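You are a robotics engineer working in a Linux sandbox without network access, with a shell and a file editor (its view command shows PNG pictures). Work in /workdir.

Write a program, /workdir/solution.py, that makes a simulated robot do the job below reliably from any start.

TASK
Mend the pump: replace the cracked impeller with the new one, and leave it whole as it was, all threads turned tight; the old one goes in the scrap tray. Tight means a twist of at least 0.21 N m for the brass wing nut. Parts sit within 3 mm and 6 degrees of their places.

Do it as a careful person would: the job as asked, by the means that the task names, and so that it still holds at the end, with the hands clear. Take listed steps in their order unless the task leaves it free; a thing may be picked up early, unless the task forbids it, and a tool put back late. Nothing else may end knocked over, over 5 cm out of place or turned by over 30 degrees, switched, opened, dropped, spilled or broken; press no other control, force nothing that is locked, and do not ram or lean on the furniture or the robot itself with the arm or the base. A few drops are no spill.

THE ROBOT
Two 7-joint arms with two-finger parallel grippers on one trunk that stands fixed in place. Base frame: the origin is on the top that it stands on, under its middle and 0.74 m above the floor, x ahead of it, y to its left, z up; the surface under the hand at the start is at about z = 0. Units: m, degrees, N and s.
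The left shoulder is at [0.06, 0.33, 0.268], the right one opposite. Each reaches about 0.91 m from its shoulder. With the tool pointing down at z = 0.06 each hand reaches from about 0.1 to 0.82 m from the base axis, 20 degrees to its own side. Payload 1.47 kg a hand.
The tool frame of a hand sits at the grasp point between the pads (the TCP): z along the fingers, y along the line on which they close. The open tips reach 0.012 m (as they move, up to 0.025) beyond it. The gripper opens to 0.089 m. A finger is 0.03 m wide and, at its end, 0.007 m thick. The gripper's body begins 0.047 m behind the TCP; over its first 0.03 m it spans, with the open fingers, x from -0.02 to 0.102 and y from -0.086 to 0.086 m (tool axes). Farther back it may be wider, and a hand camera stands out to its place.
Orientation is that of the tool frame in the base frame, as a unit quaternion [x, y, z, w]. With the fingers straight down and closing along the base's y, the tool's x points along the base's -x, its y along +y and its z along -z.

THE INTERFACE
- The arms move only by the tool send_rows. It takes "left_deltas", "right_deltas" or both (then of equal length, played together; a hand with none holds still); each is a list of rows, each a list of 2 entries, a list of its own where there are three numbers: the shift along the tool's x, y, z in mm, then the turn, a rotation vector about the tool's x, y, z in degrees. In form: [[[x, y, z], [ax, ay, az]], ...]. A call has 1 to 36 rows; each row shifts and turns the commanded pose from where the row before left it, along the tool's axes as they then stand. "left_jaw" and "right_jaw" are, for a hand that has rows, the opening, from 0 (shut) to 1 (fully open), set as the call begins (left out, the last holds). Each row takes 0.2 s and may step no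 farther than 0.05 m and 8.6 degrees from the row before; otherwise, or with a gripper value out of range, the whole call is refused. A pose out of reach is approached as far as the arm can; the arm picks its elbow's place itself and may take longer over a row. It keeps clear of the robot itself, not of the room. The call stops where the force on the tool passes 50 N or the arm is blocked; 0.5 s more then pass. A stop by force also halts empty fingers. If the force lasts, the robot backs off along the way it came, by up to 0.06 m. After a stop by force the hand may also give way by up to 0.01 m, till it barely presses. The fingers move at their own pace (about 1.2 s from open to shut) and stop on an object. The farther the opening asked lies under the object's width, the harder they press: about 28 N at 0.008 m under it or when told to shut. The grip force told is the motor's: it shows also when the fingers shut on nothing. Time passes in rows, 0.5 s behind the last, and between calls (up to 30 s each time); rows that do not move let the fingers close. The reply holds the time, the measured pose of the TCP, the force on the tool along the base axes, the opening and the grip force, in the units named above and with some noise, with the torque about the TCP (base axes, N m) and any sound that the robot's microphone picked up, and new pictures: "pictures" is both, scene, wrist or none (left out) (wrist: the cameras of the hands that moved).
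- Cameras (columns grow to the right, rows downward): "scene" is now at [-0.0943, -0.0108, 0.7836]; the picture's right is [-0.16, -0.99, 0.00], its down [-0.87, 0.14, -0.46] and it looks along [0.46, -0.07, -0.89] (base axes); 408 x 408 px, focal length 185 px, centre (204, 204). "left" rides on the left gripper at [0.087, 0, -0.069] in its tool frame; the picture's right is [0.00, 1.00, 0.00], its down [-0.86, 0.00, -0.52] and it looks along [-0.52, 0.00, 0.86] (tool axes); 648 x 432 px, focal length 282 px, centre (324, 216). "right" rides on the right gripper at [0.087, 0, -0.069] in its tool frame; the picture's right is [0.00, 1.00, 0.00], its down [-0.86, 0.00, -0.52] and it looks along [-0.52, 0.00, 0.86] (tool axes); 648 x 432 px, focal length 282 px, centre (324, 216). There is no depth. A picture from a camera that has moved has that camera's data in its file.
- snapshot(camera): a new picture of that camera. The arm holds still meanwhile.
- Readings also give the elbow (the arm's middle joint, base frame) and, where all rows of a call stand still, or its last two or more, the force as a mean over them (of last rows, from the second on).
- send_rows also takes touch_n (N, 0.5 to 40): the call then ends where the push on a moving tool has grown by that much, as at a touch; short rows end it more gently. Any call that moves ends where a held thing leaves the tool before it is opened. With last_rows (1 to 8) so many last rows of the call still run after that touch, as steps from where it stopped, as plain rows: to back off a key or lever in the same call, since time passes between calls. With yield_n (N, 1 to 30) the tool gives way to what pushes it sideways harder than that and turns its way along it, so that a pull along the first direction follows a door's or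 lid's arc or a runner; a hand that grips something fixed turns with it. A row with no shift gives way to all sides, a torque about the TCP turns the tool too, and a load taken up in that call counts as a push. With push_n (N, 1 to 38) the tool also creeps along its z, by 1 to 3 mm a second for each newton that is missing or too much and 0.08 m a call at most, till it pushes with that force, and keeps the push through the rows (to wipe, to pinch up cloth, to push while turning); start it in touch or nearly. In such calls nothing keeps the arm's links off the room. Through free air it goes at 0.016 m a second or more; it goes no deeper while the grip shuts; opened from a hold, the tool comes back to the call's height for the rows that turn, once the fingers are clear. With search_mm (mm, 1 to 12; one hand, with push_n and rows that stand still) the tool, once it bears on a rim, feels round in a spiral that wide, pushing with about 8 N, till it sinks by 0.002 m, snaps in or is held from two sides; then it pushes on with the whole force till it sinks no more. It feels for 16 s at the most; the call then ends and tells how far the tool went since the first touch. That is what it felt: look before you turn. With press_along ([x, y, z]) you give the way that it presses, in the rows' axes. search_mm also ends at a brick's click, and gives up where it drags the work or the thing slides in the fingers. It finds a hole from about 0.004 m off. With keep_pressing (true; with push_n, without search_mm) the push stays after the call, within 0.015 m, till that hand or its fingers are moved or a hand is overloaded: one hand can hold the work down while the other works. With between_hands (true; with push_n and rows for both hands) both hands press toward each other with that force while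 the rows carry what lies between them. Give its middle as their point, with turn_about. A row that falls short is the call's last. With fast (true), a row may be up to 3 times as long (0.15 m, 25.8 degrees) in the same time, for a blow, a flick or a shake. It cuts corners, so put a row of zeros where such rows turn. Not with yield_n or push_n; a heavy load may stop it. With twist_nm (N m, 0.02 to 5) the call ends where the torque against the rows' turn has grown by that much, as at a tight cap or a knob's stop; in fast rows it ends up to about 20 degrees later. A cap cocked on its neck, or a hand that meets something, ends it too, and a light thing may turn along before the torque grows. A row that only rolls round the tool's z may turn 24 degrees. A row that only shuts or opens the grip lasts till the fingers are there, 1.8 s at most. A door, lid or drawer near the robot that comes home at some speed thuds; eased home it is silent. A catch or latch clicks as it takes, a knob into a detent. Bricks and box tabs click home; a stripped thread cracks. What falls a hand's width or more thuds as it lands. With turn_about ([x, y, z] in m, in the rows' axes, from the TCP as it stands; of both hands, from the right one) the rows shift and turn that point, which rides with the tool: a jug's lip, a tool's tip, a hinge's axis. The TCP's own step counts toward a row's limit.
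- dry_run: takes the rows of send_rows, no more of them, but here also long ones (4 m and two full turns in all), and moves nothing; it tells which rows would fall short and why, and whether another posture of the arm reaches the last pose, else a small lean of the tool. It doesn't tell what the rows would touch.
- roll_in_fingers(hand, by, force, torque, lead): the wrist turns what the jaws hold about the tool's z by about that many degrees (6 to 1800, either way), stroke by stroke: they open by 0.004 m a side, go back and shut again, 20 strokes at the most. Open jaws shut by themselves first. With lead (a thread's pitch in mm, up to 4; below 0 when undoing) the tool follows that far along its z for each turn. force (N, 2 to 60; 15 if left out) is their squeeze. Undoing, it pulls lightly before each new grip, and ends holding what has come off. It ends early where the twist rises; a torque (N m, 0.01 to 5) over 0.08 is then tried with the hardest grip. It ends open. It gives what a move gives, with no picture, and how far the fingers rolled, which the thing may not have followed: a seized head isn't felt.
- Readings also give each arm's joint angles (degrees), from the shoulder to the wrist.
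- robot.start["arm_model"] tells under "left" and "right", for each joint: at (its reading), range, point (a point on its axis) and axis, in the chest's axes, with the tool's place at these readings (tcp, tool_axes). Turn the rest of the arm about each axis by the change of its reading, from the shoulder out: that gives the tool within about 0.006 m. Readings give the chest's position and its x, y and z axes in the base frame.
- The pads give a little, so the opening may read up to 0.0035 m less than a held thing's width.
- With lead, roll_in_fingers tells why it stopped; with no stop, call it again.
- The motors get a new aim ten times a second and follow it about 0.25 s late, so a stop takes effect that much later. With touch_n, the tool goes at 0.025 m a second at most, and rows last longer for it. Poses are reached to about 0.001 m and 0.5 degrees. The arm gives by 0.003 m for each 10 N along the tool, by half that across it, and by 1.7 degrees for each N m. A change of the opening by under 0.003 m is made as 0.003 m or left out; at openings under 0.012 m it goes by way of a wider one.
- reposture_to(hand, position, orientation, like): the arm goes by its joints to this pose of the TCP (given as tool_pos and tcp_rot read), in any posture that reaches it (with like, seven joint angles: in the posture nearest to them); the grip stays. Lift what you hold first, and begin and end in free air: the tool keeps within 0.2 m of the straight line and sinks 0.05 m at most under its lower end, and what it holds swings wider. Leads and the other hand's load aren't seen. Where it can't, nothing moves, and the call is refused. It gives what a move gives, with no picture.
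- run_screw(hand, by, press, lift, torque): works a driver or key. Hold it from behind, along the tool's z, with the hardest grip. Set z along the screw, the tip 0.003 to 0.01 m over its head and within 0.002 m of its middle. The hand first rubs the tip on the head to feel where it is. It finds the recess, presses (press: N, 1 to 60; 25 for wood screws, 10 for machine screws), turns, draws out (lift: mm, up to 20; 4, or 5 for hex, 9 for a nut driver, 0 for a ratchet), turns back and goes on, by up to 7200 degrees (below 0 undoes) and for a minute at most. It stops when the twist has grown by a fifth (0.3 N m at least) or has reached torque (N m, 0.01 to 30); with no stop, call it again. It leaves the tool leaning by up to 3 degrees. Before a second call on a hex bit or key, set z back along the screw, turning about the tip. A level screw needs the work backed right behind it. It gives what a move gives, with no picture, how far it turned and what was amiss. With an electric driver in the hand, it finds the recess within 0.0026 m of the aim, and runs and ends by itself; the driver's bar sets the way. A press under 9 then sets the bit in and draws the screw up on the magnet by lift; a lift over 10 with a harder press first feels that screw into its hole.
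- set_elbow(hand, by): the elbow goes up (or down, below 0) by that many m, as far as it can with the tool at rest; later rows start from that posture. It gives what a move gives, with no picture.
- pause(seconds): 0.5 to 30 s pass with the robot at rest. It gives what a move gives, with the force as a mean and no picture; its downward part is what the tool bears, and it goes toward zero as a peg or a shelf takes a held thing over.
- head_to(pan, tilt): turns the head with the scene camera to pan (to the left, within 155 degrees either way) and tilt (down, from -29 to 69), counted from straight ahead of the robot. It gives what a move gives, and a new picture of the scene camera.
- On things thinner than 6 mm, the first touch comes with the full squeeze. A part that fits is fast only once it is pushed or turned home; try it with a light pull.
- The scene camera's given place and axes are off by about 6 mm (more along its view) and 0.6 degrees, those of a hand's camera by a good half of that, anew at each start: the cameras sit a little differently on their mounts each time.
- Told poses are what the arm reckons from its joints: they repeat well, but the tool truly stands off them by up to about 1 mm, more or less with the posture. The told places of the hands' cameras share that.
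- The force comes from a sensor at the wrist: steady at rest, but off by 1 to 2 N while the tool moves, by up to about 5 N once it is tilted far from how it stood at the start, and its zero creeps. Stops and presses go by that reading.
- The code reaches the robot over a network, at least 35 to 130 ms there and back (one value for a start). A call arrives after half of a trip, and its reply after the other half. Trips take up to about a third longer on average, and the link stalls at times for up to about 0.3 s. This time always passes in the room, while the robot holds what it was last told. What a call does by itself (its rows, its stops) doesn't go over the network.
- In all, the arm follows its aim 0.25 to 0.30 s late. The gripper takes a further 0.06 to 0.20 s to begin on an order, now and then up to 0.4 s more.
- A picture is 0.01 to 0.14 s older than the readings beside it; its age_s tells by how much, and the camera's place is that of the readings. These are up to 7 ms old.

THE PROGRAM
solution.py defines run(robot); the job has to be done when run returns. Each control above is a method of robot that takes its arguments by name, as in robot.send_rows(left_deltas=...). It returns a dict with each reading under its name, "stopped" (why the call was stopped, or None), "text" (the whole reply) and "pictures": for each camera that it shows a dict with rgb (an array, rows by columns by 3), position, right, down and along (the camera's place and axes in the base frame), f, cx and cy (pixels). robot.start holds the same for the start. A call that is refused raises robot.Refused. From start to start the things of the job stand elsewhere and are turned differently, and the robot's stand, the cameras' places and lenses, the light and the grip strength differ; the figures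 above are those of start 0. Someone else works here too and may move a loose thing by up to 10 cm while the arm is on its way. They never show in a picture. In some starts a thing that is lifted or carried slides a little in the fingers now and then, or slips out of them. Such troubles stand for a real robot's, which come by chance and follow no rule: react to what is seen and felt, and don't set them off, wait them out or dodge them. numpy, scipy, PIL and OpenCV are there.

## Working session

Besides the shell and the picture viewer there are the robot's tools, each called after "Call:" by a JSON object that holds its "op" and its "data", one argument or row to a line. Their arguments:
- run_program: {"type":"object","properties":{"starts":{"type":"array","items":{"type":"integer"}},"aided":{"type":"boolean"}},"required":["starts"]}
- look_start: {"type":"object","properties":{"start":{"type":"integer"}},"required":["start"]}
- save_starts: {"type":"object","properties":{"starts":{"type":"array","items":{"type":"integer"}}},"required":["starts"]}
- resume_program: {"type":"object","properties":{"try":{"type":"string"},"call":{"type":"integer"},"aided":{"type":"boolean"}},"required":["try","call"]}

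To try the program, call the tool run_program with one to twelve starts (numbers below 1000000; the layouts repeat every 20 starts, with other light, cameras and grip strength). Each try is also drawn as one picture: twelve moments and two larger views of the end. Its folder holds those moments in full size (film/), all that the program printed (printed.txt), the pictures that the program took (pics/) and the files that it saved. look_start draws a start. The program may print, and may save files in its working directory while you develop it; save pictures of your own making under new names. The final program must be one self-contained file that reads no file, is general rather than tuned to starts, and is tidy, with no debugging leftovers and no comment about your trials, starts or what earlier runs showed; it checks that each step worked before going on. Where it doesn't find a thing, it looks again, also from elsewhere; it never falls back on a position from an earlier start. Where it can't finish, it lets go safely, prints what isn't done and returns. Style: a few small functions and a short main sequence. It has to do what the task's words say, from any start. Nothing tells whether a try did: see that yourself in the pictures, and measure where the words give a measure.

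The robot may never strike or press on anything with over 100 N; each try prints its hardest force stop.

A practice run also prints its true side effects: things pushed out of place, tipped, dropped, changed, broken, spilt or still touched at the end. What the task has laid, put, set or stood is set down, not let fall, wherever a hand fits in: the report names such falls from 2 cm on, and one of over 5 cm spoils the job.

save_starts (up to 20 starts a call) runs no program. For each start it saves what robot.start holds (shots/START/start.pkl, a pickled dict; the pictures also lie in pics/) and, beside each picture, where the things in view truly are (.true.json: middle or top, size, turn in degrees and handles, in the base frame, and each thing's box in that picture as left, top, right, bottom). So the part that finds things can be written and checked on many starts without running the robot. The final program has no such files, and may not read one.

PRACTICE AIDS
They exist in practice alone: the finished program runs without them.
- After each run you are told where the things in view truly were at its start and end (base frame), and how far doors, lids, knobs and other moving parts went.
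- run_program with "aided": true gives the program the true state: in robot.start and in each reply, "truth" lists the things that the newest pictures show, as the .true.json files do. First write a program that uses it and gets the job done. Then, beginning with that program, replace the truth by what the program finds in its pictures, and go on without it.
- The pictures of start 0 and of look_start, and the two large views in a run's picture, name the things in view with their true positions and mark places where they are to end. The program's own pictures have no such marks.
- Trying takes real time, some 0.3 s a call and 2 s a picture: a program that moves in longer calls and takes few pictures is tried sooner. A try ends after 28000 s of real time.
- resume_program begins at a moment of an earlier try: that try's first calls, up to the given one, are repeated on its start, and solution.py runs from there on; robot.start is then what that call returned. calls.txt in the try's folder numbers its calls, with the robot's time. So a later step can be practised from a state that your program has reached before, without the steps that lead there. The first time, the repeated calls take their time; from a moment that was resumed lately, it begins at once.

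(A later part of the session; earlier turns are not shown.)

```bash
cd /workdir && sed -n 861,1300p solution.py
```

```text
        if steady:
            place, score = locate(view, shape, expected, (2, 0.3, 0.01, 0.01, 0.2, 10), hand.tool)
            steady = score > GOOD_FIT and apart(place, expected[0]) < 2.5
        hand.grasp = inv(hand.tool) @ place
        view.screens.append((shape, place))
        return steady

    def tool_for(self, place):
        """The handiest of the tool's poses that stand the held part on a place."""
        tools = [place @ pose(yaw=yaw) @ inv(self.hand.grasp) for yaw in range(0, 360, self.hand.held.period)]
        return min(tools, key=lambda tool: abs(yaw_of(tool) + 35) + 20 * tilt_of(tool @ DOWN))

    def set_down(self, place, leeway=7):
        hand, part = self.hand, self.hand.held
        hand.travel(raised(self.tool_for(place), 35))
        self.see_grasp(hand.look())
        require(hand.feel(raised(self.tool_for(place), -14), 3), f"nothing bears the {part.name}")
        require((hand.tool @ hand.grasp - place)[2, 3] < leeway, f"something lies under the {part.name}")
        hand.release()
        part.place, part.loose = place, True

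    def slip_on(self, part, force):
        """Fetch a loose part and slip it over the end of its stud or shaft."""
        hand = self.hand
        self.pick_up(part)
        part.loose = False
        for aside in ((0, 0), (1, 0), (-1, 0), (0, 1), (0, -1), (2, 0), (-2, 0)):
            hand.travel(raised(self.tool_for(self.seat(part)), part.entry + 10))
            view = hand.look()
            require(self.see_grasp(view), f"the {part.name} has shifted in the fingers")
            require(self.see_pump(view, [self.pump]), "the pump is not where it was")
            home = self.tool_for(self.seat(part)) @ pose((*aside, 0))
            if not hand.feel(raised(home, part.entry + 2), 4):
                hand.settle(raised(home, part.entry + 2))
                if hand.press(home[2, 3] + part.entry - 4, force):
                    return
                hand.ease()
        raise Trouble(f"the {part.name} does not go on")

    def free_hand(self):
        """End with the working hand empty and clear: what it holds is set down, or left where it sticks."""
        hand, part = self.hand, self.hand.held
        hand.ease()
        if part and part.place[2, 3] < PLATE and apart(hand.tool @ hand.grasp, part.place) < 10:
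            hand.feel(part.place @ inv(hand.grasp), 3)
        elif part and not hand.feel(raised(hand.tool, part.entry + 10), 6):
            return self.set_down(part.place if tilt_of(part.place) > TIPPED else self.spots_for(part)[0], leeway=35)
        hand.release()


# ---------------------------------------------------------------- the steps

HAND_REST = pose((330, -170, 370)) @ DOWN, [25, -25, 10, 115, 5, 88, -140]          # a pose and its joint angles
HELPER_REST = pose((370, 500, 380), -90) @ DOWN, [-5, -26, -12, 116, -5, 89, 75]
HARDEST = 44.0              # N, the most that a hand pushes or pulls


def get_ready(bench):
    """Give both wrists room to turn, and find the pump."""
    bench.helper.reposture(*HELPER_REST)
    bench.hand.reposture(*HAND_REST)
    bench.pump, bench.hand.mount = find_pump(bench.hand)


def strokes(bench, nut, end):
    """Grip the nut on its stud again and again; each time, yield the turn that takes the hand to the end heading."""
    hand, yaw = bench.hand, (yaw_of(nut.place) + 175) % 180 - 175
    height = (nut.place - bench.seat(nut))[2, 3]
    for stroke in range(24):
        tool = pose(raised(bench.seat(nut), max(height, 0) + nut.grip_height)[:3, 3], yaw) @ DOWN
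        (hand.move if stroke else hand.travel)(tool, 42)
        hand.settle(tool)
        hand.jaws(0)
        require(12 < hand.width < 22, "the fingers missed the wing nut")
        yield yaw - end
        hand.jaws(42)
        height += (yaw_of(hand.tool) - yaw) / 360 * PITCH
        yaw = yaw_of(hand.tool) + (180 if end else -180)


def unscrew(bench, nut):
    """Undo the nut by half turns, with a light pull after each, till it comes off in the fingers."""
    hand = bench.hand
    for turn in strokes(bench, nut, end=0):
        hand.send(screw_rows(turn) + forward(-2.5) + [STILL] * 2)
        if hand.load[2] > -3 and hand.press(hand.tool[2, 3] + 9, 6):
            hand.held, hand.grasp = nut, inv(raised(DOWN, nut.grip_height))
            return
    raise Trouble("the wing nut does not come off")


def tighten(bench, nut):
    """Run the nut down by half turns, then turn it by small steps till the twist is enough."""
    hand = bench.hand
    for turn in strokes(bench, nut, end=-180):
        if hand.send(forward(1) + screw_rows(turn) + [STILL], twist_nm=0.15) or hand.load[5] > 0.1:
            twists = [0, 0, 0]
            while np.mean(twists[-3:]) < TIGHT and len(twists) < 27:
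                hand.send(screw_rows(3) + [STILL] * 2)
                twists.append(hand.load[5])
            if np.mean(twists[-3:]) >= TIGHT:
                return hand.release()
    raise Trouble("the wing nut does not get tight")


@contextmanager
def pump_held_down(bench):
    """The helping hand comes in at a slant, pinches the near stud just over the plate and bears down lightly."""
    helper = bench.helper
    hold = bench.pump @ pose((0, STUDS[1] + 3, 2), -90, (0, -50, 0)) @ DOWN @ pose((-15, 0, -TIPS))
    before = hold @ pose((0, 0, -60))
    helper.move(pose((0, 40, 90)) @ before, 30)
    try:
        helper.move(before)
        require(not helper.feel(raised(hold, 2), 8), "something is in the helping hand's way")
        helper.settle(hold)
        helper.jaws(0)
        require(not helper.press(hold[2, 3] - 8, 12), "the helping hand finds no hold on the pump")
        yield
    finally:
        bench.hand.ease()
        helper.ease()
        helper.jaws(30)
        for place in (before, pose((0, 40, 90)) @ before, HELPER_REST[0]):
            helper.move(place)


def remove_nut(bench, nut, cover):
    if bench.on_pump(nut):
        _, spot = bench.free_places(cover, nut)
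        unscrew(bench, nut)
        bench.set_down(spot)
    bench.find(nut)


def remove_housing(bench, part):
    if bench.on_pump(part):
        hand, (spot,) = bench.hand, bench.free_places(part)
        bench.grip(part)
        require(not hand.feel(raised(hand.tool, part.entry + 8), 10), "the housing does not come off")
        bench.set_down(spot)
    bench.find(part)


def in_tray(bench, part):
    bench.find(part)
    return apart(part.place, bench.find_tray()) < 40


def scrap_impeller(bench, old):
    hand = bench.hand
    if bench.on_pump(old):
        with pump_held_down(bench):
            bench.grip(old)
            require(hand.press(hand.tool[2, 3] + old.entry + 4, HARDEST) and hand.load[2] > -6, "the impeller sticks")
    elif not in_tray(bench, old):
        bench.pick_up(old)
    if hand.held:
        bench.set_down(bench.find_tray())
        require(in_tray(bench, old), "the impeller is not in the tray")


def fit_impeller(bench, new):
    hand = bench.hand
    if bench.on_pump(new):
        bench.grip(new)
    else:
        bench.slip_on(new, HARDEST)
    home = bench.tool_for(bench.seat(new))[2, 3]
    hand.press(min(home + 2, hand.tool[2, 3]), HARDEST)
    hand.press(home - 4, min(hand.load[2] + 10, HARDEST))
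    hand.release()
    require(bench.seated(new), "the new impeller is not home")


def fit_housing(bench, part):
    hand = bench.hand
    if bench.on_pump(part):
        bench.grip(part)
    else:
        bench.slip_on(part, 8)
    home = bench.tool_for(bench.seat(part))
    hand.feel(raised(home, 2), 5)
    hand.press(home[2, 3] - 3, 8)
    hand.release()
    require(bench.seated(part), "the housing is not home")


def fit_nut(bench, nut):
    hand = bench.hand
    if not bench.on_pump(nut):
        bench.slip_on(nut, 6)
        hand.press(hand.tool[2, 3] - nut.entry, 2.5)
        hand.release()
        require(bench.on_pump(nut), "the wing nut is not on its stud")
    tighten(bench, nut)
    if not bench.seated(nut):
        unscrew(bench, nut)
        raise Trouble("the wing nut is not home")


def recover(bench):
    bench.free_hand()
    with suppress(Trouble, bench.hand.robot.Refused):
        bench.hand.travel(HAND_REST[0])
        bench.hand.reposture(*HAND_REST)
    bench.follow_pump()


def persist(bench, step, *parts):
    """Do a step; after a setback free the hand, look afresh and come from another side. False if nothing helps."""
    for attempt, heading in enumerate((0, 0, -90, 0, -180, -45, -135, -225, 0)):
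        bench.heading = heading
        try:
            if attempt and bench.pump is not None:
                recover(bench)
            step(bench, *parts)
            return True
        except (Trouble, bench.hand.robot.Refused) as trouble:
            print(f"Setback: {trouble}")
    return False


def run(robot):
    bench, cover = Bench(robot), housing()
    right_nut, left_nut = (wing_nut(y) for y in STUDS)
    plan = [("find the pump", get_ready),
            ("take off the right wing nut", remove_nut, right_nut, cover),
            ("take off the left wing nut", remove_nut, left_nut, cover),
            ("lift off the housing", remove_housing, cover),
            ("put the cracked impeller in the tray", scrap_impeller, impeller("cracked impeller", "brown", False)),
            ("fit the new impeller", fit_impeller, impeller("new impeller", "white", True)),
            ("put the housing back", fit_housing, cover),
            ("tighten the right wing nut", fit_nut, right_nut),
            ("tighten the left wing nut", fit_nut, left_nut),
            ("take the hand clear", Bench.overview)]
    for done, (_, step, *parts) in enumerate(plan):
        if not persist(bench, step, *parts):
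            persist(bench, Bench.free_hand)
            print("Not done:", "; ".join(entry[0] for entry in plan[done:]))
            return
    print("The pump is mended and the cracked impeller is in the scrap tray.")
```

Call:
{"op": "run_program", "data": {
  "starts": [120,121,122,123,124,125,126,127,128,129]
}}

```text
start 120: the program ran to its end; ended at 988 s after 619 calls; force stops 0; side effects: none; picture: runs/059_start120/film.png
truly, at the start (base frame, m): new impeller middle [0.189, -0.133, 0.023], turned 38.0 degrees; pump housing middle [0.295, 0.08, 0.106], turned -90.0 degrees; brass wing nut middle [0.295, 0.127, 0.129], turned -90.0 degrees; brass wing nut middle [0.295, 0.033, 0.129], turned -90.0 degrees; scrap tray top [0.37, -0.145, 0.013], turned -90.0 degrees; drain pump leaflet middle [0.565, 0.08, 0.133], turned -90.0 degrees; pump motor middle [0.295, 0.08, 0.071], turned -90.0 degrees; scrap tray middle [0.37, -0.145, 0.02], turned -90.0 degrees; green work board middle [0.315, 0.08, 0.005], turned -90.0 degrees
truly, at the end (base frame, m): pump housing middle [0.297, 0.082, 0.106], turned -90.0 degrees; brass wing nut middle [0.297, 0.128, 0.129], turned -25.0 degrees; brass wing nut middle [0.297, 0.034, 0.129], turned -36.0 degrees; cracked impeller middle [0.368, -0.145, 0.027], turned -90.0 degrees; scrap tray top [0.371, -0.145, 0.013], turned -90.0 degrees; pump motor middle [0.297, 0.081, 0.071], turned -90.0 degrees; green work board middle [0.316, 0.08, 0.005], turned -90.0 degrees; scrap tray middle [0.371, -0.145, 0.02], turned -90.0 degrees; yellow t-shirt middle [0.274, 0.614, 0.032], its own corners (two of the hem, then the upper outer ends) [[0.185, 0.606, 0.002], [0.259, 0.619, 0.001],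 [0.318, 0.516, 0.001], [0.215, 0.69, 0.001]], the middle of its top edge [0.361, 0.591, 0.002], 22% lying open; drain pump leaflet middle [0.565, 0.08, 0.133], turned -90.0 degrees
The pump is mended and the cracked impeller is in the scrap tray.

start 121: the program ran to its end; ended at 981 s after 635 calls; force stops 0; side effects: none; picture: runs/059_start121/film.png
truly, at the start (base frame, m): new impeller middle [0.27, -0.192, 0.023], turned 105.0 degrees; pump housing middle [0.345, 0.08, 0.106], turned -90.0 degrees; brass wing nut middle [0.345, 0.127, 0.129], turned -90.0 degrees; brass wing nut middle [0.345, 0.033, 0.129], turned -90.0 degrees; scrap tray top [0.393, -0.114, 0.013], turned 171.0 degrees; pump motor middle [0.345, 0.08, 0.071], turned -90.0 degrees; scrap tray middle [0.393, -0.114, 0.02], turned 171.0 degrees; green work board middle [0.365, 0.08, 0.005], turned -90.0 degrees; drain pump leaflet middle [0.627, 0.101, 0.133], turned -90.0 degrees
truly, at the end (base frame, m): new impeller middle [0.344, 0.079, 0.092], turned 90.0 degrees; pump housing middle [0.343, 0.079, 0.106], turned -91.0 degrees; brass wing nut middle [0.345, 0.126, 0.129], turned -28.0 degrees; brass wing nut middle [0.343, 0.032, 0.129], turned -31.0 degrees; cracked impeller middle [0.392, -0.115, 0.027], turned -89.0 degrees; scrap tray top [0.393, -0.114, 0.013], turned 171.0 degrees; pump motor middle [0.344, 0.079, 0.071], turned -91.0 degrees; green work board middle [0.365, 0.08, 0.005], turned -90.0 degrees; scrap tray middle [0.393, -0.114, 0.02], turned 171.0 degrees; yellow t-shirt middle [0.324, 0.614, 0.032], its own corners (two of the hem, then the upper outer ends) [[0.235, 0.606, 0.002], [0.309, 0.619, 0.001], [0.368, 0.516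, 0.001], [0.265, 0.69, 0.001]], the middle of its top edge [0.411, 0.591, 0.002], 22% lying open; drain pump leaflet middle [0.627, 0.101, 0.133], turned -90.0 degrees
Setback: the new impeller has shifted in the fingers
The pump is mended and the cracked impeller is in the scrap tray.

start 122: the program ran to its end; ended at 1038 s after 640 calls; force stops 0; side effects: none; picture: runs/059_start122/film.png
truly, at the start (base frame, m): new impeller middle [0.261, 0.09, 0.023], turned 4.0 degrees; pump housing middle [0.345, 0.03, 0.106], turned -90.0 degrees; brass wing nut middle [0.345, 0.077, 0.129], turned -90.0 degrees; brass wing nut middle [0.345, -0.017, 0.129], turned -90.0 degrees; scrap tray top [0.335, -0.256, 0.013], turned -167.0 degrees; pump motor middle [0.345, 0.03, 0.071], turned -90.0 degrees; green work board middle [0.365, 0.03, 0.005], turned -90.0 degrees; drain pump leaflet middle [0.621, 0.023, 0.133], turned -91.0 degrees; scrap tray middle [0.335, -0.256, 0.02], turned -167.0 degrees
truly, at the end (base frame, m): new impeller middle [0.347, 0.031, 0.092], turned 1.0 degrees; pump housing middle [0.348, 0.031, 0.106], turned -90.0 degrees; brass wing nut middle [0.348, 0.078, 0.129], turned -25.0 degrees; brass wing nut middle [0.347, -0.016, 0.129], turned -27.0 degrees; cracked impeller middle [0.335, -0.253, 0.027], turned -89.0 degrees; scrap tray top [0.336, -0.256, 0.013], turned -167.0 degrees; pump motor middle [0.347, 0.031, 0.071], turned -90.0 degrees; green work board middle [0.366, 0.03, 0.005], turned -90.0 degrees; scrap tray middle [0.336, -0.256, 0.02], turned -167.0 degrees; yellow t-shirt middle [0.324, 0.564, 0.032], its own corners (two of the hem, then the upper outer ends) [[0.235, 0.556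, 0.002], [0.309, 0.569, 0.001], [0.368, 0.466, 0.001], [0.265, 0.64, 0.001]], the middle of its top edge [0.411, 0.541, 0.002], 22% lying open; drain pump leaflet middle [0.621, 0.023, 0.133], turned -91.0 degrees
The pump is mended and the cracked impeller is in the scrap tray.

start 123: the program ran to its end; ended at 1065 s after 652 calls; force stops 0; side effects: none; picture: runs/059_start123/film.png
truly, at the start (base frame, m): new impeller middle [0.224, -0.148, 0.023], turned -56.0 degrees; pump housing middle [0.295, 0.08, 0.106], turned -90.0 degrees; brass wing nut middle [0.295, 0.127, 0.129], turned -90.0 degrees; brass wing nut middle [0.295, 0.033, 0.129], turned -90.0 degrees; scrap tray top [0.344, -0.117, 0.013], turned 112.0 degrees; scrap tray middle [0.344, -0.117, 0.02], turned 112.0 degrees; drain pump leaflet middle [0.574, 0.088, 0.133], turned -90.0 degrees; pump motor middle [0.295, 0.08, 0.071], turned -90.0 degrees; green work board middle [0.315, 0.08, 0.005], turned -90.0 degrees
truly, at the end (base frame, m): pump housing middle [0.298, 0.081, 0.106], turned -90.0 degrees; brass wing nut middle [0.298, 0.128, 0.129], turned -43.0 degrees; brass wing nut middle [0.297, 0.034, 0.129], turned -29.0 degrees; cracked impeller middle [0.343, -0.116, 0.027], turned -90.0 degrees; scrap tray top [0.345, -0.117, 0.013], turned 112.0 degrees; pump motor middle [0.297, 0.081, 0.071], turned -90.0 degrees; green work board middle [0.316, 0.08, 0.005], turned -90.0 degrees; scrap tray middle [0.345, -0.117, 0.02], turned 112.0 degrees; yellow t-shirt middle [0.274, 0.614, 0.032], its own corners (two of the hem, then the upper outer ends) [[0.185, 0.606, 0.002], [0.259, 0.619, 0.001], [0.318, 0.516, 0.001], [0.215, 0.69, 0.001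]], the middle of its top edge [0.361, 0.591, 0.002], 22% lying open; drain pump leaflet middle [0.574, 0.088, 0.133], turned -90.0 degrees
Setback: the wing nut slipped out of the fingers
The pump is mended and the cracked impeller is in the scrap tray.

start 124: the program ran to its end; ended at 998 s after 615 calls; force stops 0; side effects: none; picture: runs/059_start124/film.png
truly, at the start (base frame, m): new impeller middle [0.244, -0.108, 0.023], turned 168.0 degrees; pump housing middle [0.295, 0.13, 0.106], turned -90.0 degrees; brass wing nut middle [0.295, 0.177, 0.129], turned -90.0 degrees; brass wing nut middle [0.295, 0.083, 0.129], turned -90.0 degrees; scrap tray top [0.361, -0.045, 0.013], turned 122.0 degrees; drain pump leaflet middle [0.57, 0.183, 0.133], turned -90.0 degrees; pump motor middle [0.295, 0.13, 0.071], turned -90.0 degrees; green work board middle [0.315, 0.13, 0.005], turned -90.0 degrees; scrap tray middle [0.361, -0.045, 0.02], turned 122.0 degrees
truly, at the end (base frame, m): pump housing middle [0.296, 0.131, 0.106], turned -91.0 degrees; brass wing nut middle [0.296, 0.178, 0.129], turned -24.0 degrees; brass wing nut middle [0.296, 0.084, 0.129], turned -22.0 degrees; cracked impeller middle [0.359, -0.042, 0.027], turned -84.0 degrees; scrap tray top [0.361, -0.045, 0.013], turned 122.0 degrees; pump motor middle [0.296, 0.131, 0.071], turned -90.0 degrees; green work board middle [0.315, 0.13, 0.005], turned -90.0 degrees; scrap tray middle [0.361, -0.045, 0.02], turned 122.0 degrees; yellow t-shirt middle [0.274, 0.664, 0.032], its own corners (two of the hem, then the upper outer ends) [[0.185, 0.656, 0.002], [0.259, 0.669, 0.001], [0.318, 0.566, 0.001], [0.215, 0.74, 0.001]], the middle of its top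 edge [0.361, 0.641, 0.002], 22% lying open; drain pump leaflet middle [0.57, 0.183, 0.133], turned -90.0 degrees
The pump is mended and the cracked impeller is in the scrap tray.

start 125: the program ran to its end; ended at 954 s after 609 calls; force stops 0; side effects: none; picture: runs/059_start125/film.png
truly, at the start (base frame, m): new impeller middle [0.197, -0.1, 0.023], turned -144.0 degrees; pump housing middle [0.295, 0.13, 0.106], turned -90.0 degrees; brass wing nut middle [0.295, 0.177, 0.129], turned -90.0 degrees; brass wing nut middle [0.295, 0.083, 0.129], turned -90.0 degrees; scrap tray top [0.327, -0.076, 0.013], turned 14.0 degrees; drain pump leaflet middle [0.565, 0.13, 0.133], turned -90.0 degrees; pump motor middle [0.295, 0.13, 0.071], turned -90.0 degrees; green work board middle [0.315, 0.13, 0.005], turned -90.0 degrees; scrap tray middle [0.327, -0.076, 0.02], turned 14.0 degrees
truly, at the end (base frame, m): pump housing middle [0.297, 0.131, 0.106], turned -90.0 degrees; brass wing nut middle [0.297, 0.177, 0.129], turned -24.0 degrees; brass wing nut middle [0.297, 0.083, 0.129], turned -23.0 degrees; cracked impeller middle [0.328, -0.074, 0.027], turned -91.0 degrees; scrap tray top [0.328, -0.076, 0.013], turned 14.0 degrees; pump motor middle [0.297, 0.13, 0.071], turned -90.0 degrees; green work board middle [0.316, 0.13, 0.005], turned -90.0 degrees; scrap tray middle [0.328, -0.076, 0.02], turned 14.0 degrees; drain pump leaflet middle [0.565, 0.13, 0.133], turned -90.0 degrees; yellow t-shirt middle [0.274, 0.664, 0.032], its own corners (two of the hem, then the upper outer ends) [[0.185, 0.656, 0.002], [0.259, 0.669, 0.001], [0.318, 0.566, 0.001], [0.215, 0.74, 0.001]], the middle of its top edge [0.361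, 0.641, 0.002], 22% lying open
The pump is mended and the cracked impeller is in the scrap tray.

start 126: the program ran to its end; ended at 936 s after 603 calls; force stops 0; side effects: none; picture: runs/059_start126/film.png
truly, at the start (base frame, m): new impeller middle [0.184, -0.137, 0.023], turned -109.0 degrees; pump housing middle [0.295, 0.08, 0.106], turned -90.0 degrees; brass wing nut middle [0.295, 0.127, 0.129], turned -90.0 degrees; brass wing nut middle [0.295, 0.033, 0.129], turned -90.0 degrees; scrap tray top [0.361, -0.1, 0.013], turned 161.0 degrees; drain pump leaflet middle [0.565, 0.08, 0.133], turned -90.0 degrees; pump motor middle [0.295, 0.08, 0.071], turned -90.0 degrees; green work board middle [0.315, 0.08, 0.005], turned -90.0 degrees; scrap tray middle [0.361, -0.1, 0.02], turned 161.0 degrees
truly, at the end (base frame, m): pump housing middle [0.297, 0.082, 0.106], turned -90.0 degrees; brass wing nut middle [0.296, 0.128, 0.129], turned -24.0 degrees; brass wing nut middle [0.296, 0.034, 0.129], turned -25.0 degrees; cracked impeller middle [0.358, -0.099, 0.027], turned -90.0 degrees; scrap tray top [0.362, -0.1, 0.013], turned 161.0 degrees; pump motor middle [0.296, 0.081, 0.071], turned -90.0 degrees; green work board middle [0.316, 0.08, 0.005], turned -90.0 degrees; scrap tray middle [0.362, -0.1, 0.02], turned 161.0 degrees; yellow t-shirt middle [0.274, 0.614, 0.032], its own corners (two of the hem, then the upper outer ends) [[0.185, 0.606, 0.002], [0.259, 0.619, 0.001], [0.318, 0.516, 0.001], [0.215, 0.69, 0.001]], the middle of its top edge [0.361, 0.591, 0.002], 22% lying open; drain pump leaflet middle [0.565, 0.08, 0.133], turned -90.0 degrees
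The pump is mended and the cracked impeller is in the scrap tray.

start 127: the program ran to its end; ended at 971 s after 614 calls; force stops 0; side effects: none; picture: runs/059_start127/film.png
truly, at the start (base frame, m): new impeller middle [0.252, -0.267, 0.023], turned -102.0 degrees; pump housing middle [0.295, -0.02, 0.106], turned -90.0 degrees; brass wing nut middle [0.295, 0.027, 0.129], turned -90.0 degrees; brass wing nut middle [0.295, -0.067, 0.129], turned -90.0 degrees; scrap tray top [0.367, -0.173, 0.013], turned 160.0 degrees; drain pump leaflet middle [0.573, -0.004, 0.133], turned -91.0 degrees; pump motor middle [0.295, -0.02, 0.071], turned -90.0 degrees; scrap tray middle [0.367, -0.173, 0.02], turned 160.0 degrees; green work board middle [0.315, -0.02, 0.005], turned -90.0 degrees
truly, at the end (base frame, m): new impeller middle [0.295, -0.02, 0.092], turned 179.0 degrees; pump housing middle [0.295, -0.02, 0.106], turned -90.0 degrees; brass wing nut middle [0.296, 0.027, 0.129], turned -25.0 degrees; brass wing nut middle [0.295, -0.067, 0.129], turned -28.0 degrees; cracked impeller middle [0.363, -0.175, 0.027], turned -89.0 degrees; scrap tray top [0.367, -0.173, 0.013], turned 160.0 degrees; pump motor middle [0.295, -0.02, 0.071], turned -90.0 degrees; green work board middle [0.315, -0.02, 0.005], turned -90.0 degrees; scrap tray middle [0.367, -0.173, 0.02], turned 160.0 degrees; yellow t-shirt middle [0.274, 0.514, 0.032], its own corners (two of the hem, then the upper outer ends) [[0.185, 0.506, 0.002], [0.259, 0.519, 0.001], [0.318, 0.416, 0.001], [0.215, 0.59, 0.001]], the middle of its top edge [0.361, 0.491, 0.002], 22% lying open; drain pump leaflet middle [0.573, -0.004, 0.133], turned -91.0 degrees
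The pump is mended and the cracked impeller is in the scrap tray.

start 128: the program ran to its end; ended at 970 s after 639 calls; force stops 0; side effects: none; picture: runs/059_start128/film.png
truly, at the start (base frame, m): new impeller middle [0.179, -0.023, 0.023], turned -26.0 degrees; pump housing middle [0.295, 0.18, 0.106], turned -90.0 degrees; scrap tray top [0.34, -0.043, 0.013], turned -106.0 degrees; drain pump leaflet middle [0.571, 0.161, 0.133], turned -91.0 degrees; scrap tray middle [0.34, -0.043, 0.02], turned -106.0 degrees; pump motor middle [0.295, 0.18, 0.071], turned -90.0 degrees; green work board middle [0.315, 0.18, 0.005], turned -90.0 degrees
truly, at the end (base frame, m): pump housing middle [0.296, 0.182, 0.106], turned -90.0 degrees; brass wing nut middle [0.297, 0.228, 0.129], turned -25.0 degrees; brass wing nut middle [0.296, 0.134, 0.129], turned -25.0 degrees; cracked impeller middle [0.339, -0.041, 0.027], turned -89.0 degrees; scrap tray top [0.341, -0.043, 0.013], turned -106.0 degrees; pump motor middle [0.297, 0.181, 0.071], turned -90.0 degrees; green work board middle [0.316, 0.18, 0.005], turned -90.0 degrees; scrap tray middle [0.341, -0.043, 0.02], turned -106.0 degrees; drain pump leaflet middle [0.571, 0.161, 0.133], turned -91.0 degrees; yellow t-shirt middle [0.274, 0.714, 0.032], its own corners (two of the hem, then the upper outer ends) [[0.185, 0.706, 0.002], [0.259, 0.719, 0.001], [0.318, 0.616, 0.001], [0.215, 0.79, 0.001]], the middle of its top edge [0.361, 0.691, 0.002], 22% lying open
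Setback: the wing nut slipped out of the fingers
The pump is mended and the cracked impeller is in the scrap tray.

start 129: the program ran to its end; ended at 1023 s after 631 calls; force stops 0; side effects: none; picture: runs/059_start129/film.png
truly, at the start (base frame, m): new impeller middle [0.236, -0.061, 0.023], turned 70.0 degrees; pump housing middle [0.345, 0.13, 0.106], turned -90.0 degrees; brass wing nut middle [0.345, 0.177, 0.129], turned -90.0 degrees; brass wing nut middle [0.345, 0.083, 0.129], turned -90.0 degrees; scrap tray top [0.382, -0.043, 0.013], turned -127.0 degrees; scrap tray middle [0.382, -0.043, 0.02], turned -127.0 degrees; pump motor middle [0.345, 0.13, 0.071], turned -90.0 degrees; green work board middle [0.365, 0.13, 0.005], turned -90.0 degrees; drain pump leaflet middle [0.615, 0.13, 0.133], turned -90.0 degrees
truly, at the end (base frame, m): pump housing middle [0.346, 0.132, 0.106], turned -90.0 degrees; brass wing nut middle [0.346, 0.178, 0.129], turned -27.0 degrees; brass wing nut middle [0.346, 0.084, 0.129], turned -28.0 degrees; cracked impeller middle [0.38, -0.041, 0.027], turned -89.0 degrees; scrap tray top [0.383, -0.042, 0.013], turned -128.0 degrees; pump motor middle [0.346, 0.131, 0.071], turned -90.0 degrees; green work board middle [0.366, 0.131, 0.005], turned -90.0 degrees; scrap tray middle [0.383, -0.042, 0.02], turned -128.0 degrees; drain pump leaflet middle [0.615, 0.13, 0.133], turned -90.0 degrees; yellow t-shirt middle [0.324, 0.664, 0.032], its own corners (two of the hem, then the upper outer ends) [[0.235, 0.656, 0.002], [0.309, 0.669, 0.001], [0.368, 0.566, 0.001], [0.265, 0.74, 0.001]], the middle of its top edge [0.411, 0.641, 0.002], 22% lying open
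The pump is mended and the cracked impeller is in the scrap tray.
```

```bash
cd /workdir; ls runs/059_start120 runs/059_start120/film; ls runs/059_start120/pics | grep png | tr '\n' ' '; echo; sed -n '1,6p;590,620p' runs/059_start120/calls.txt | cut -c1-260; cat tw.py | head -30
```

```text
runs/059_start120:
calls.txt
film
film.png
pics
printed.txt
solution.py

runs/059_start120/film:
00_0s.png
01_40s.png
02_76s.png
03_113s.png
04_159s.png
05_222s.png
06_345s.png
07_491s.png
08_639s.png
09_750s.png
10_879s.png
11_988s.png
000_left.png 000_right.png 000_scene.png 007_right.png 010_right.png 012_right.png 014_right.png 017_right.png 019_right.png 021_right.png 024_right.png 026_right.png 141_right.png 149_right.png 152_right.png 155_right.png 259_right.png 267_right.png 270_right.png 272_right.png 284_right.png 292_right.png 297_right.png 339_right.png 342_right.png 349_right.png 353_right.png 355_right.png 360_right.png 375_right.png 407_right.png 413_right.png 422_right.png 438_right.png 443_right.png 454_right.png 471_right.png 555_right.png 560_right.png 570_right.png 589_right.png 674_right.png 676_right.png 
1 1.2 s send_rows
2 6.2 s reposture_to
3 7.2 s send_rows
4 8.5 s reposture_to
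5 10.7 s send_rows
6 10.8 s snapshot
590 943.9 s send_rows
591 946.5 s send_rows
592 947.9 s send_rows
593 950.5 s send_rows
594 951.7 s send_rows
595 954.3 s send_rows
596 955.9 s send_rows
597 958.9 s send_rows
598 960.3 s send_rows
599 962.9 s send_rows
600 964.5 s send_rows
601 965.7 s send_rows
602 966.9 s send_rows
603 968.1 s send_rows
604 969.3 s send_rows
605 970.5 s send_rows
606 971.7 s send_rows
607 972.9 s send_rows
608 974.1 s send_rows
609 975.3 s send_rows
610 976.5 s send_rows
611 977.7 s send_rows
612 978.9 s send_rows
613 980.1 s send_rows
614 981.3 s send_rows
615 983.7 s send_rows
616 985.3 s send_rows
617 985.3 s snapshot
618 987.6 s send_rows
619 987.7 s snapshot
import re,sys,glob
for f in sorted(sum([glob.glob('/workdir/runs/%s*/log.txt'%a) for a in sys.argv[1:]],[])):
    L=open(f).read().split('\n')
    for i,l in enumerate(L):
        if '> tighten' in l:
            j=next((k for k in range(i,len(L)) if 'LOOK' in L[k]),len(L)-1)
            T=[m for m in L[i+1:j] if ' tighten <' in m]
            v=[(float(re.search(r' y(\S+)',m)[1]),float(re.search(r'Mz (\S+)',m)[1]),'stopped' in m) for m in T]
            k=next((n for n,x in enumerate(v) if x[2] or x[1]>.1),0)
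            print(f.split('/')[-2][4:],k,' '.join('%.0f:%.0f'%(a,b*100) for a,b,c in v[k:]),'|',*re.findall(r'nut \[\d+, -?\d+, 129\] y(\S+)',L[j])[:1])
```

View /workdir/runs/059_start123/film.png

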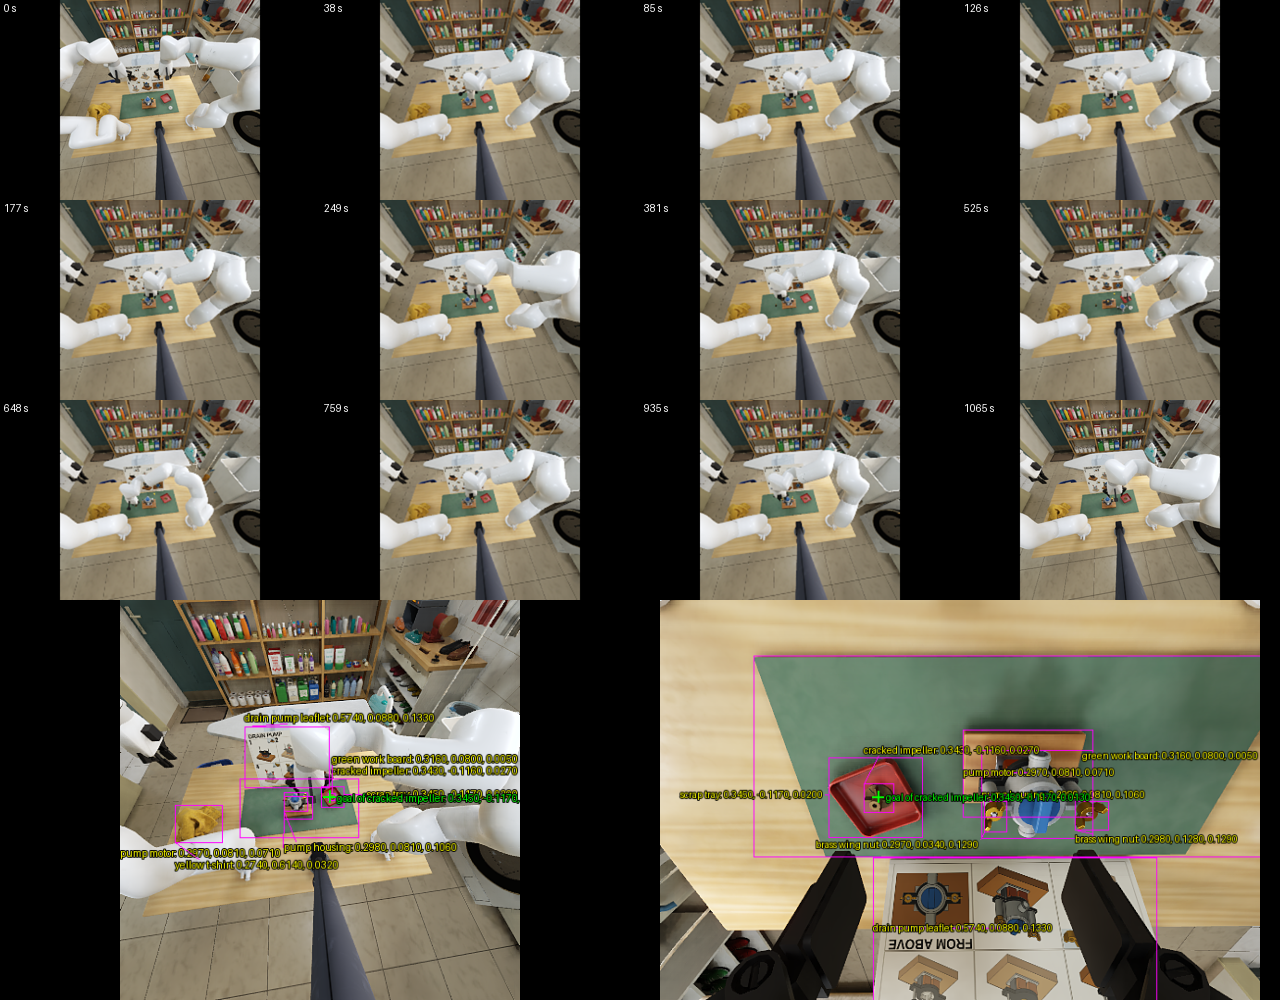

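```bash
cd /workdir && cat > /tmp/mont.py <<'E'
import glob,cv2,numpy as np,json,os
tiles=[]
for s in range(120,130):
    fs=sorted(glob.glob(f'runs/059_start{s}/pics/*_right.png'))
    print(s,len(fs),' '.join(os.path.basename(f)[:3] for f in fs[-19:]))
    row=[]
    for f in (fs[-14],fs[-1]):
        im=cv2.resize(cv2.imread(f),(420,280),interpolation=cv2.INTER_AREA)
        cv2.putText(im,f'{s} #{os.path.basename(f)[:3]}',(5,20),0,0.6,(0,0,255),2); row.append(im)
    tiles.append(np.hstack(row))
cv2.imwrite('/tmp/m059.png',np.vstack([np.hstack(tiles[i:i+2]) for i in range(0,10,2)]))
E
python3 /tmp/mont.py; for s in 121 123 128; do cat runs/059_start$s/printed.txt; done; md5sum solution.py runs/059_start120/solution.py
```

```text
120 41 342 349 353 355 360 375 407 413 422 438 443 454 471 555 560 570 589 674 676
121 46 361 366 369 378 384 395 425 432 442 463 468 479 495 577 582 594 614 690 692
122 41 346 353 357 359 364 375 407 413 424 438 443 453 471 565 570 581 599 697 699
123 44 351 359 362 364 369 380 411 417 427 443 448 459 481 583 588 598 614 709 711
124 41 337 344 347 349 355 365 396 402 411 427 432 444 459 553 558 569 588 670 672
125 41 332 339 343 345 350 360 392 398 410 427 432 443 458 552 558 571 588 663 665
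126 41 339 346 349 351 357 367 395 402 412 429 434 444 461 539 545 555 571 657 659
127 41 335 342 345 347 352 363 400 407 417 433 438 452 469 547 553 567 582 669 671
128 44 343 346 348 353 364 398 404 419 436 441 452 471 564 569 579 594 614 694 696
129 41 330 337 341 343 348 358 392 398 408 428 434 448 465 557 562 576 595 686 688
Setback: the new impeller has shifted in the fingers
The pump is mended and the cracked impeller is in the scrap tray.
Setback: the wing nut slipped out of the fingers
The pump is mended and the cracked impeller is in the scrap tray.
Setback: the wing nut slipped out of the fingers
The pump is mended and the cracked impeller is in the scrap tray.
de413391dac3856b227d3c975a22267f  solution.py
de413391dac3856b227d3c975a22267f  runs/059_start120/solution.py
```

View /tmp/m059.png

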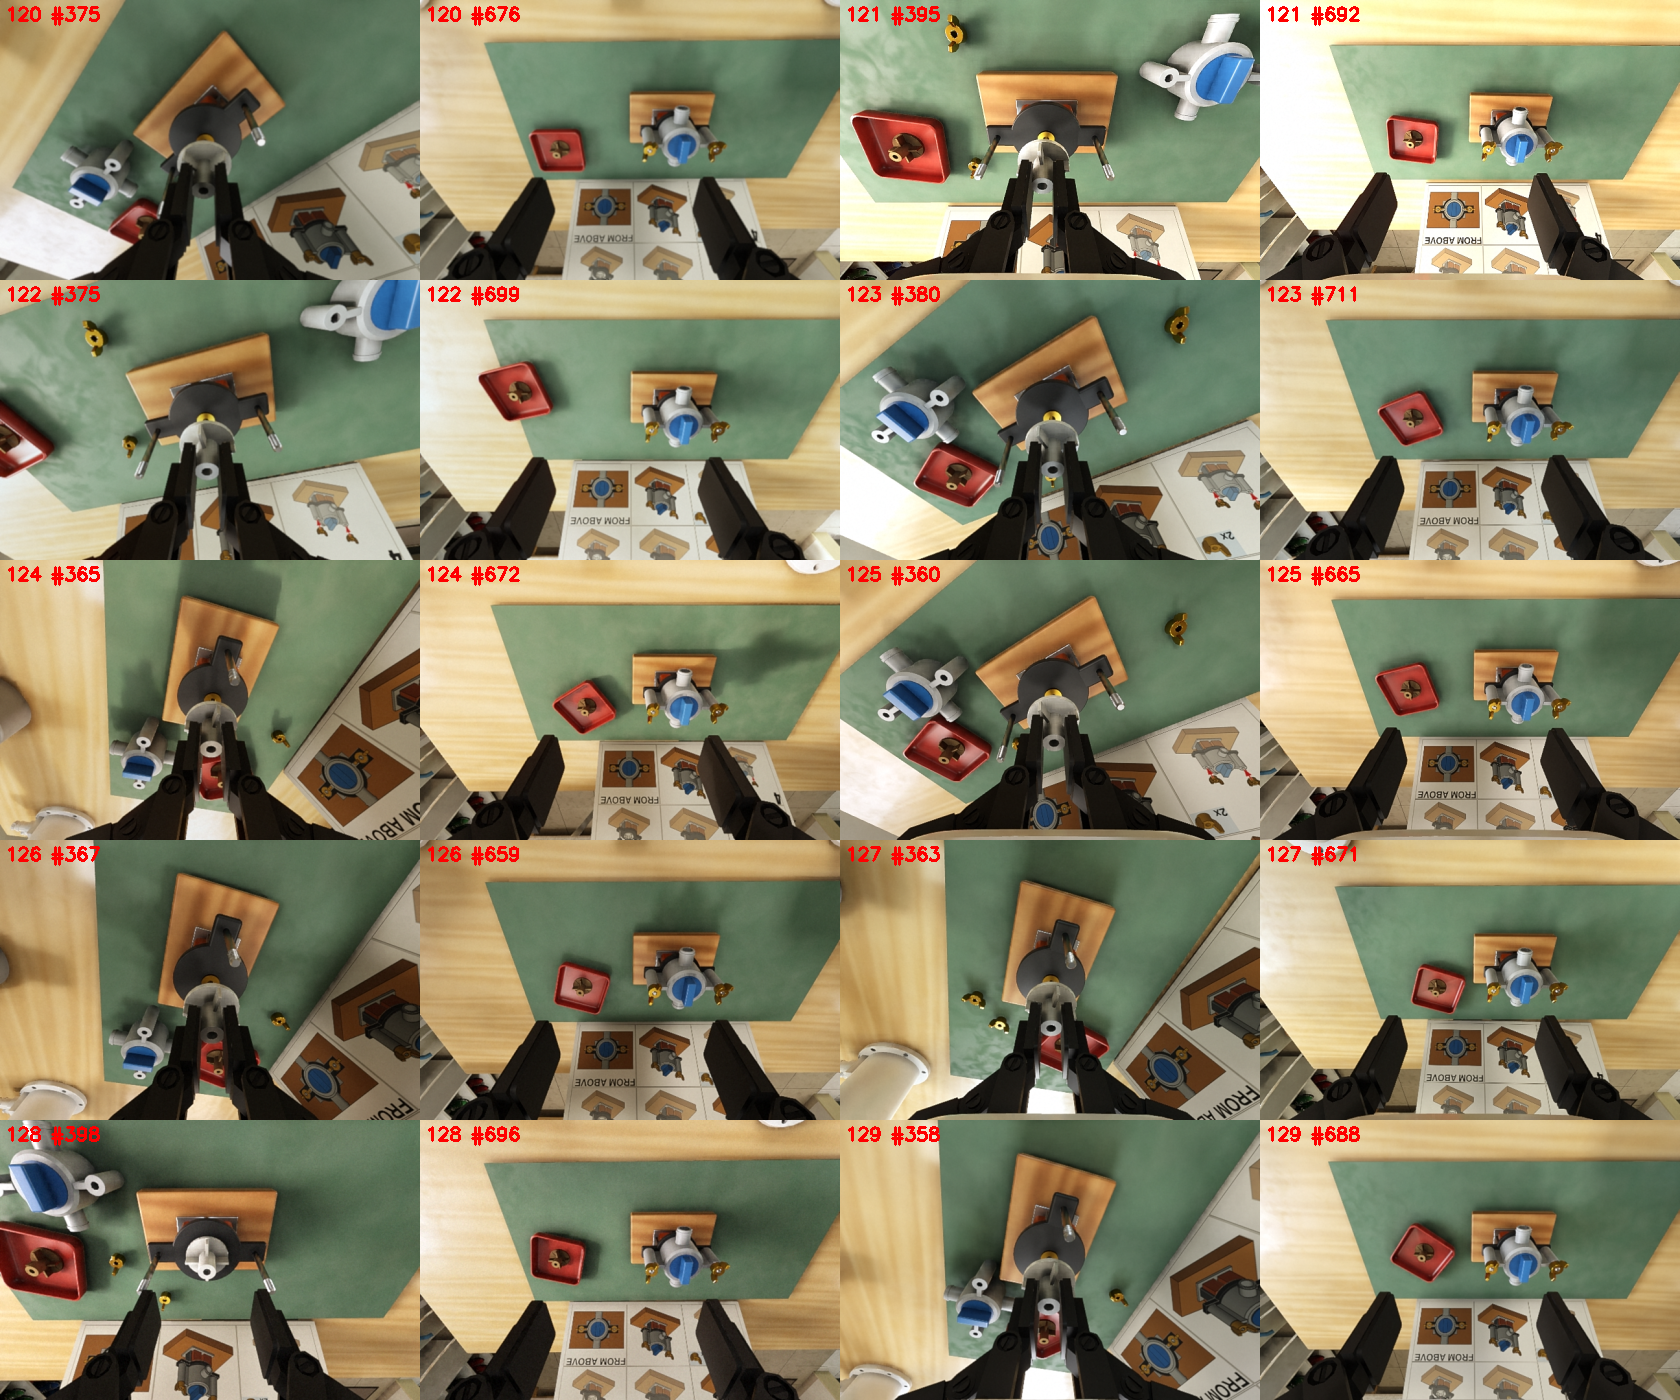

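```bash
cd /workdir && cat > /tmp/mont2.py <<'E'
import cv2,numpy as np
pick={120:407,121:425,122:407,123:411,124:396,125:392,126:395,127:400,128:398,129:392}
t=[]
for s,n in pick.items():
    im=cv2.imread(f'runs/059_start{s}/pics/{n}_right.png')[90:320,210:440]
    im=cv2.resize(im,(320,320),interpolation=cv2.INTER_CUBIC); cv2.putText(im,str(s),(5,20),0,0.6,(0,0,255),2); t.append(im)
cv2.imwrite('/tmp/m059b.png',np.vstack([np.hstack(t[:5]),np.hstack(t[5:])]))
E
python3 /tmp/mont2.py; cp solution.py final_059.py; md5sum solution.py
```

```text
de413391dac3856b227d3c975a22267f  solution.py
```

View /tmp/m059b.png

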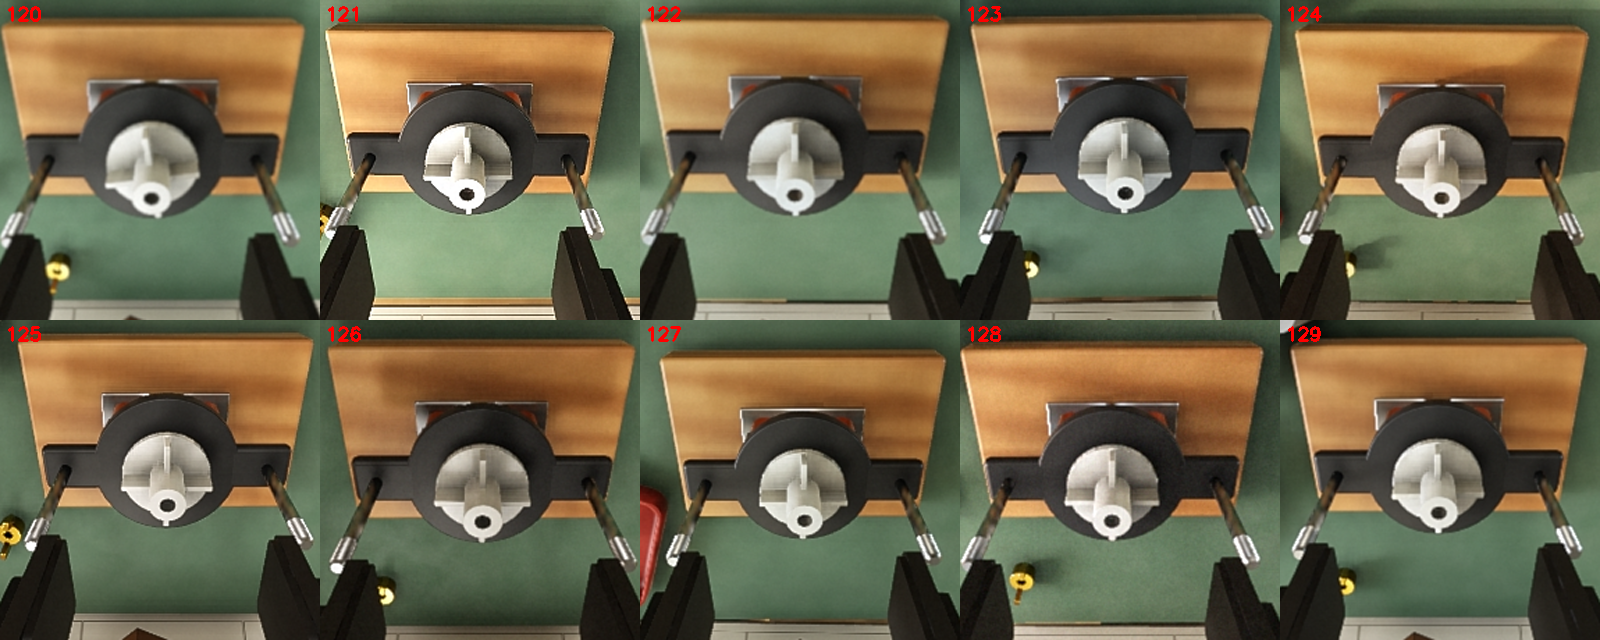

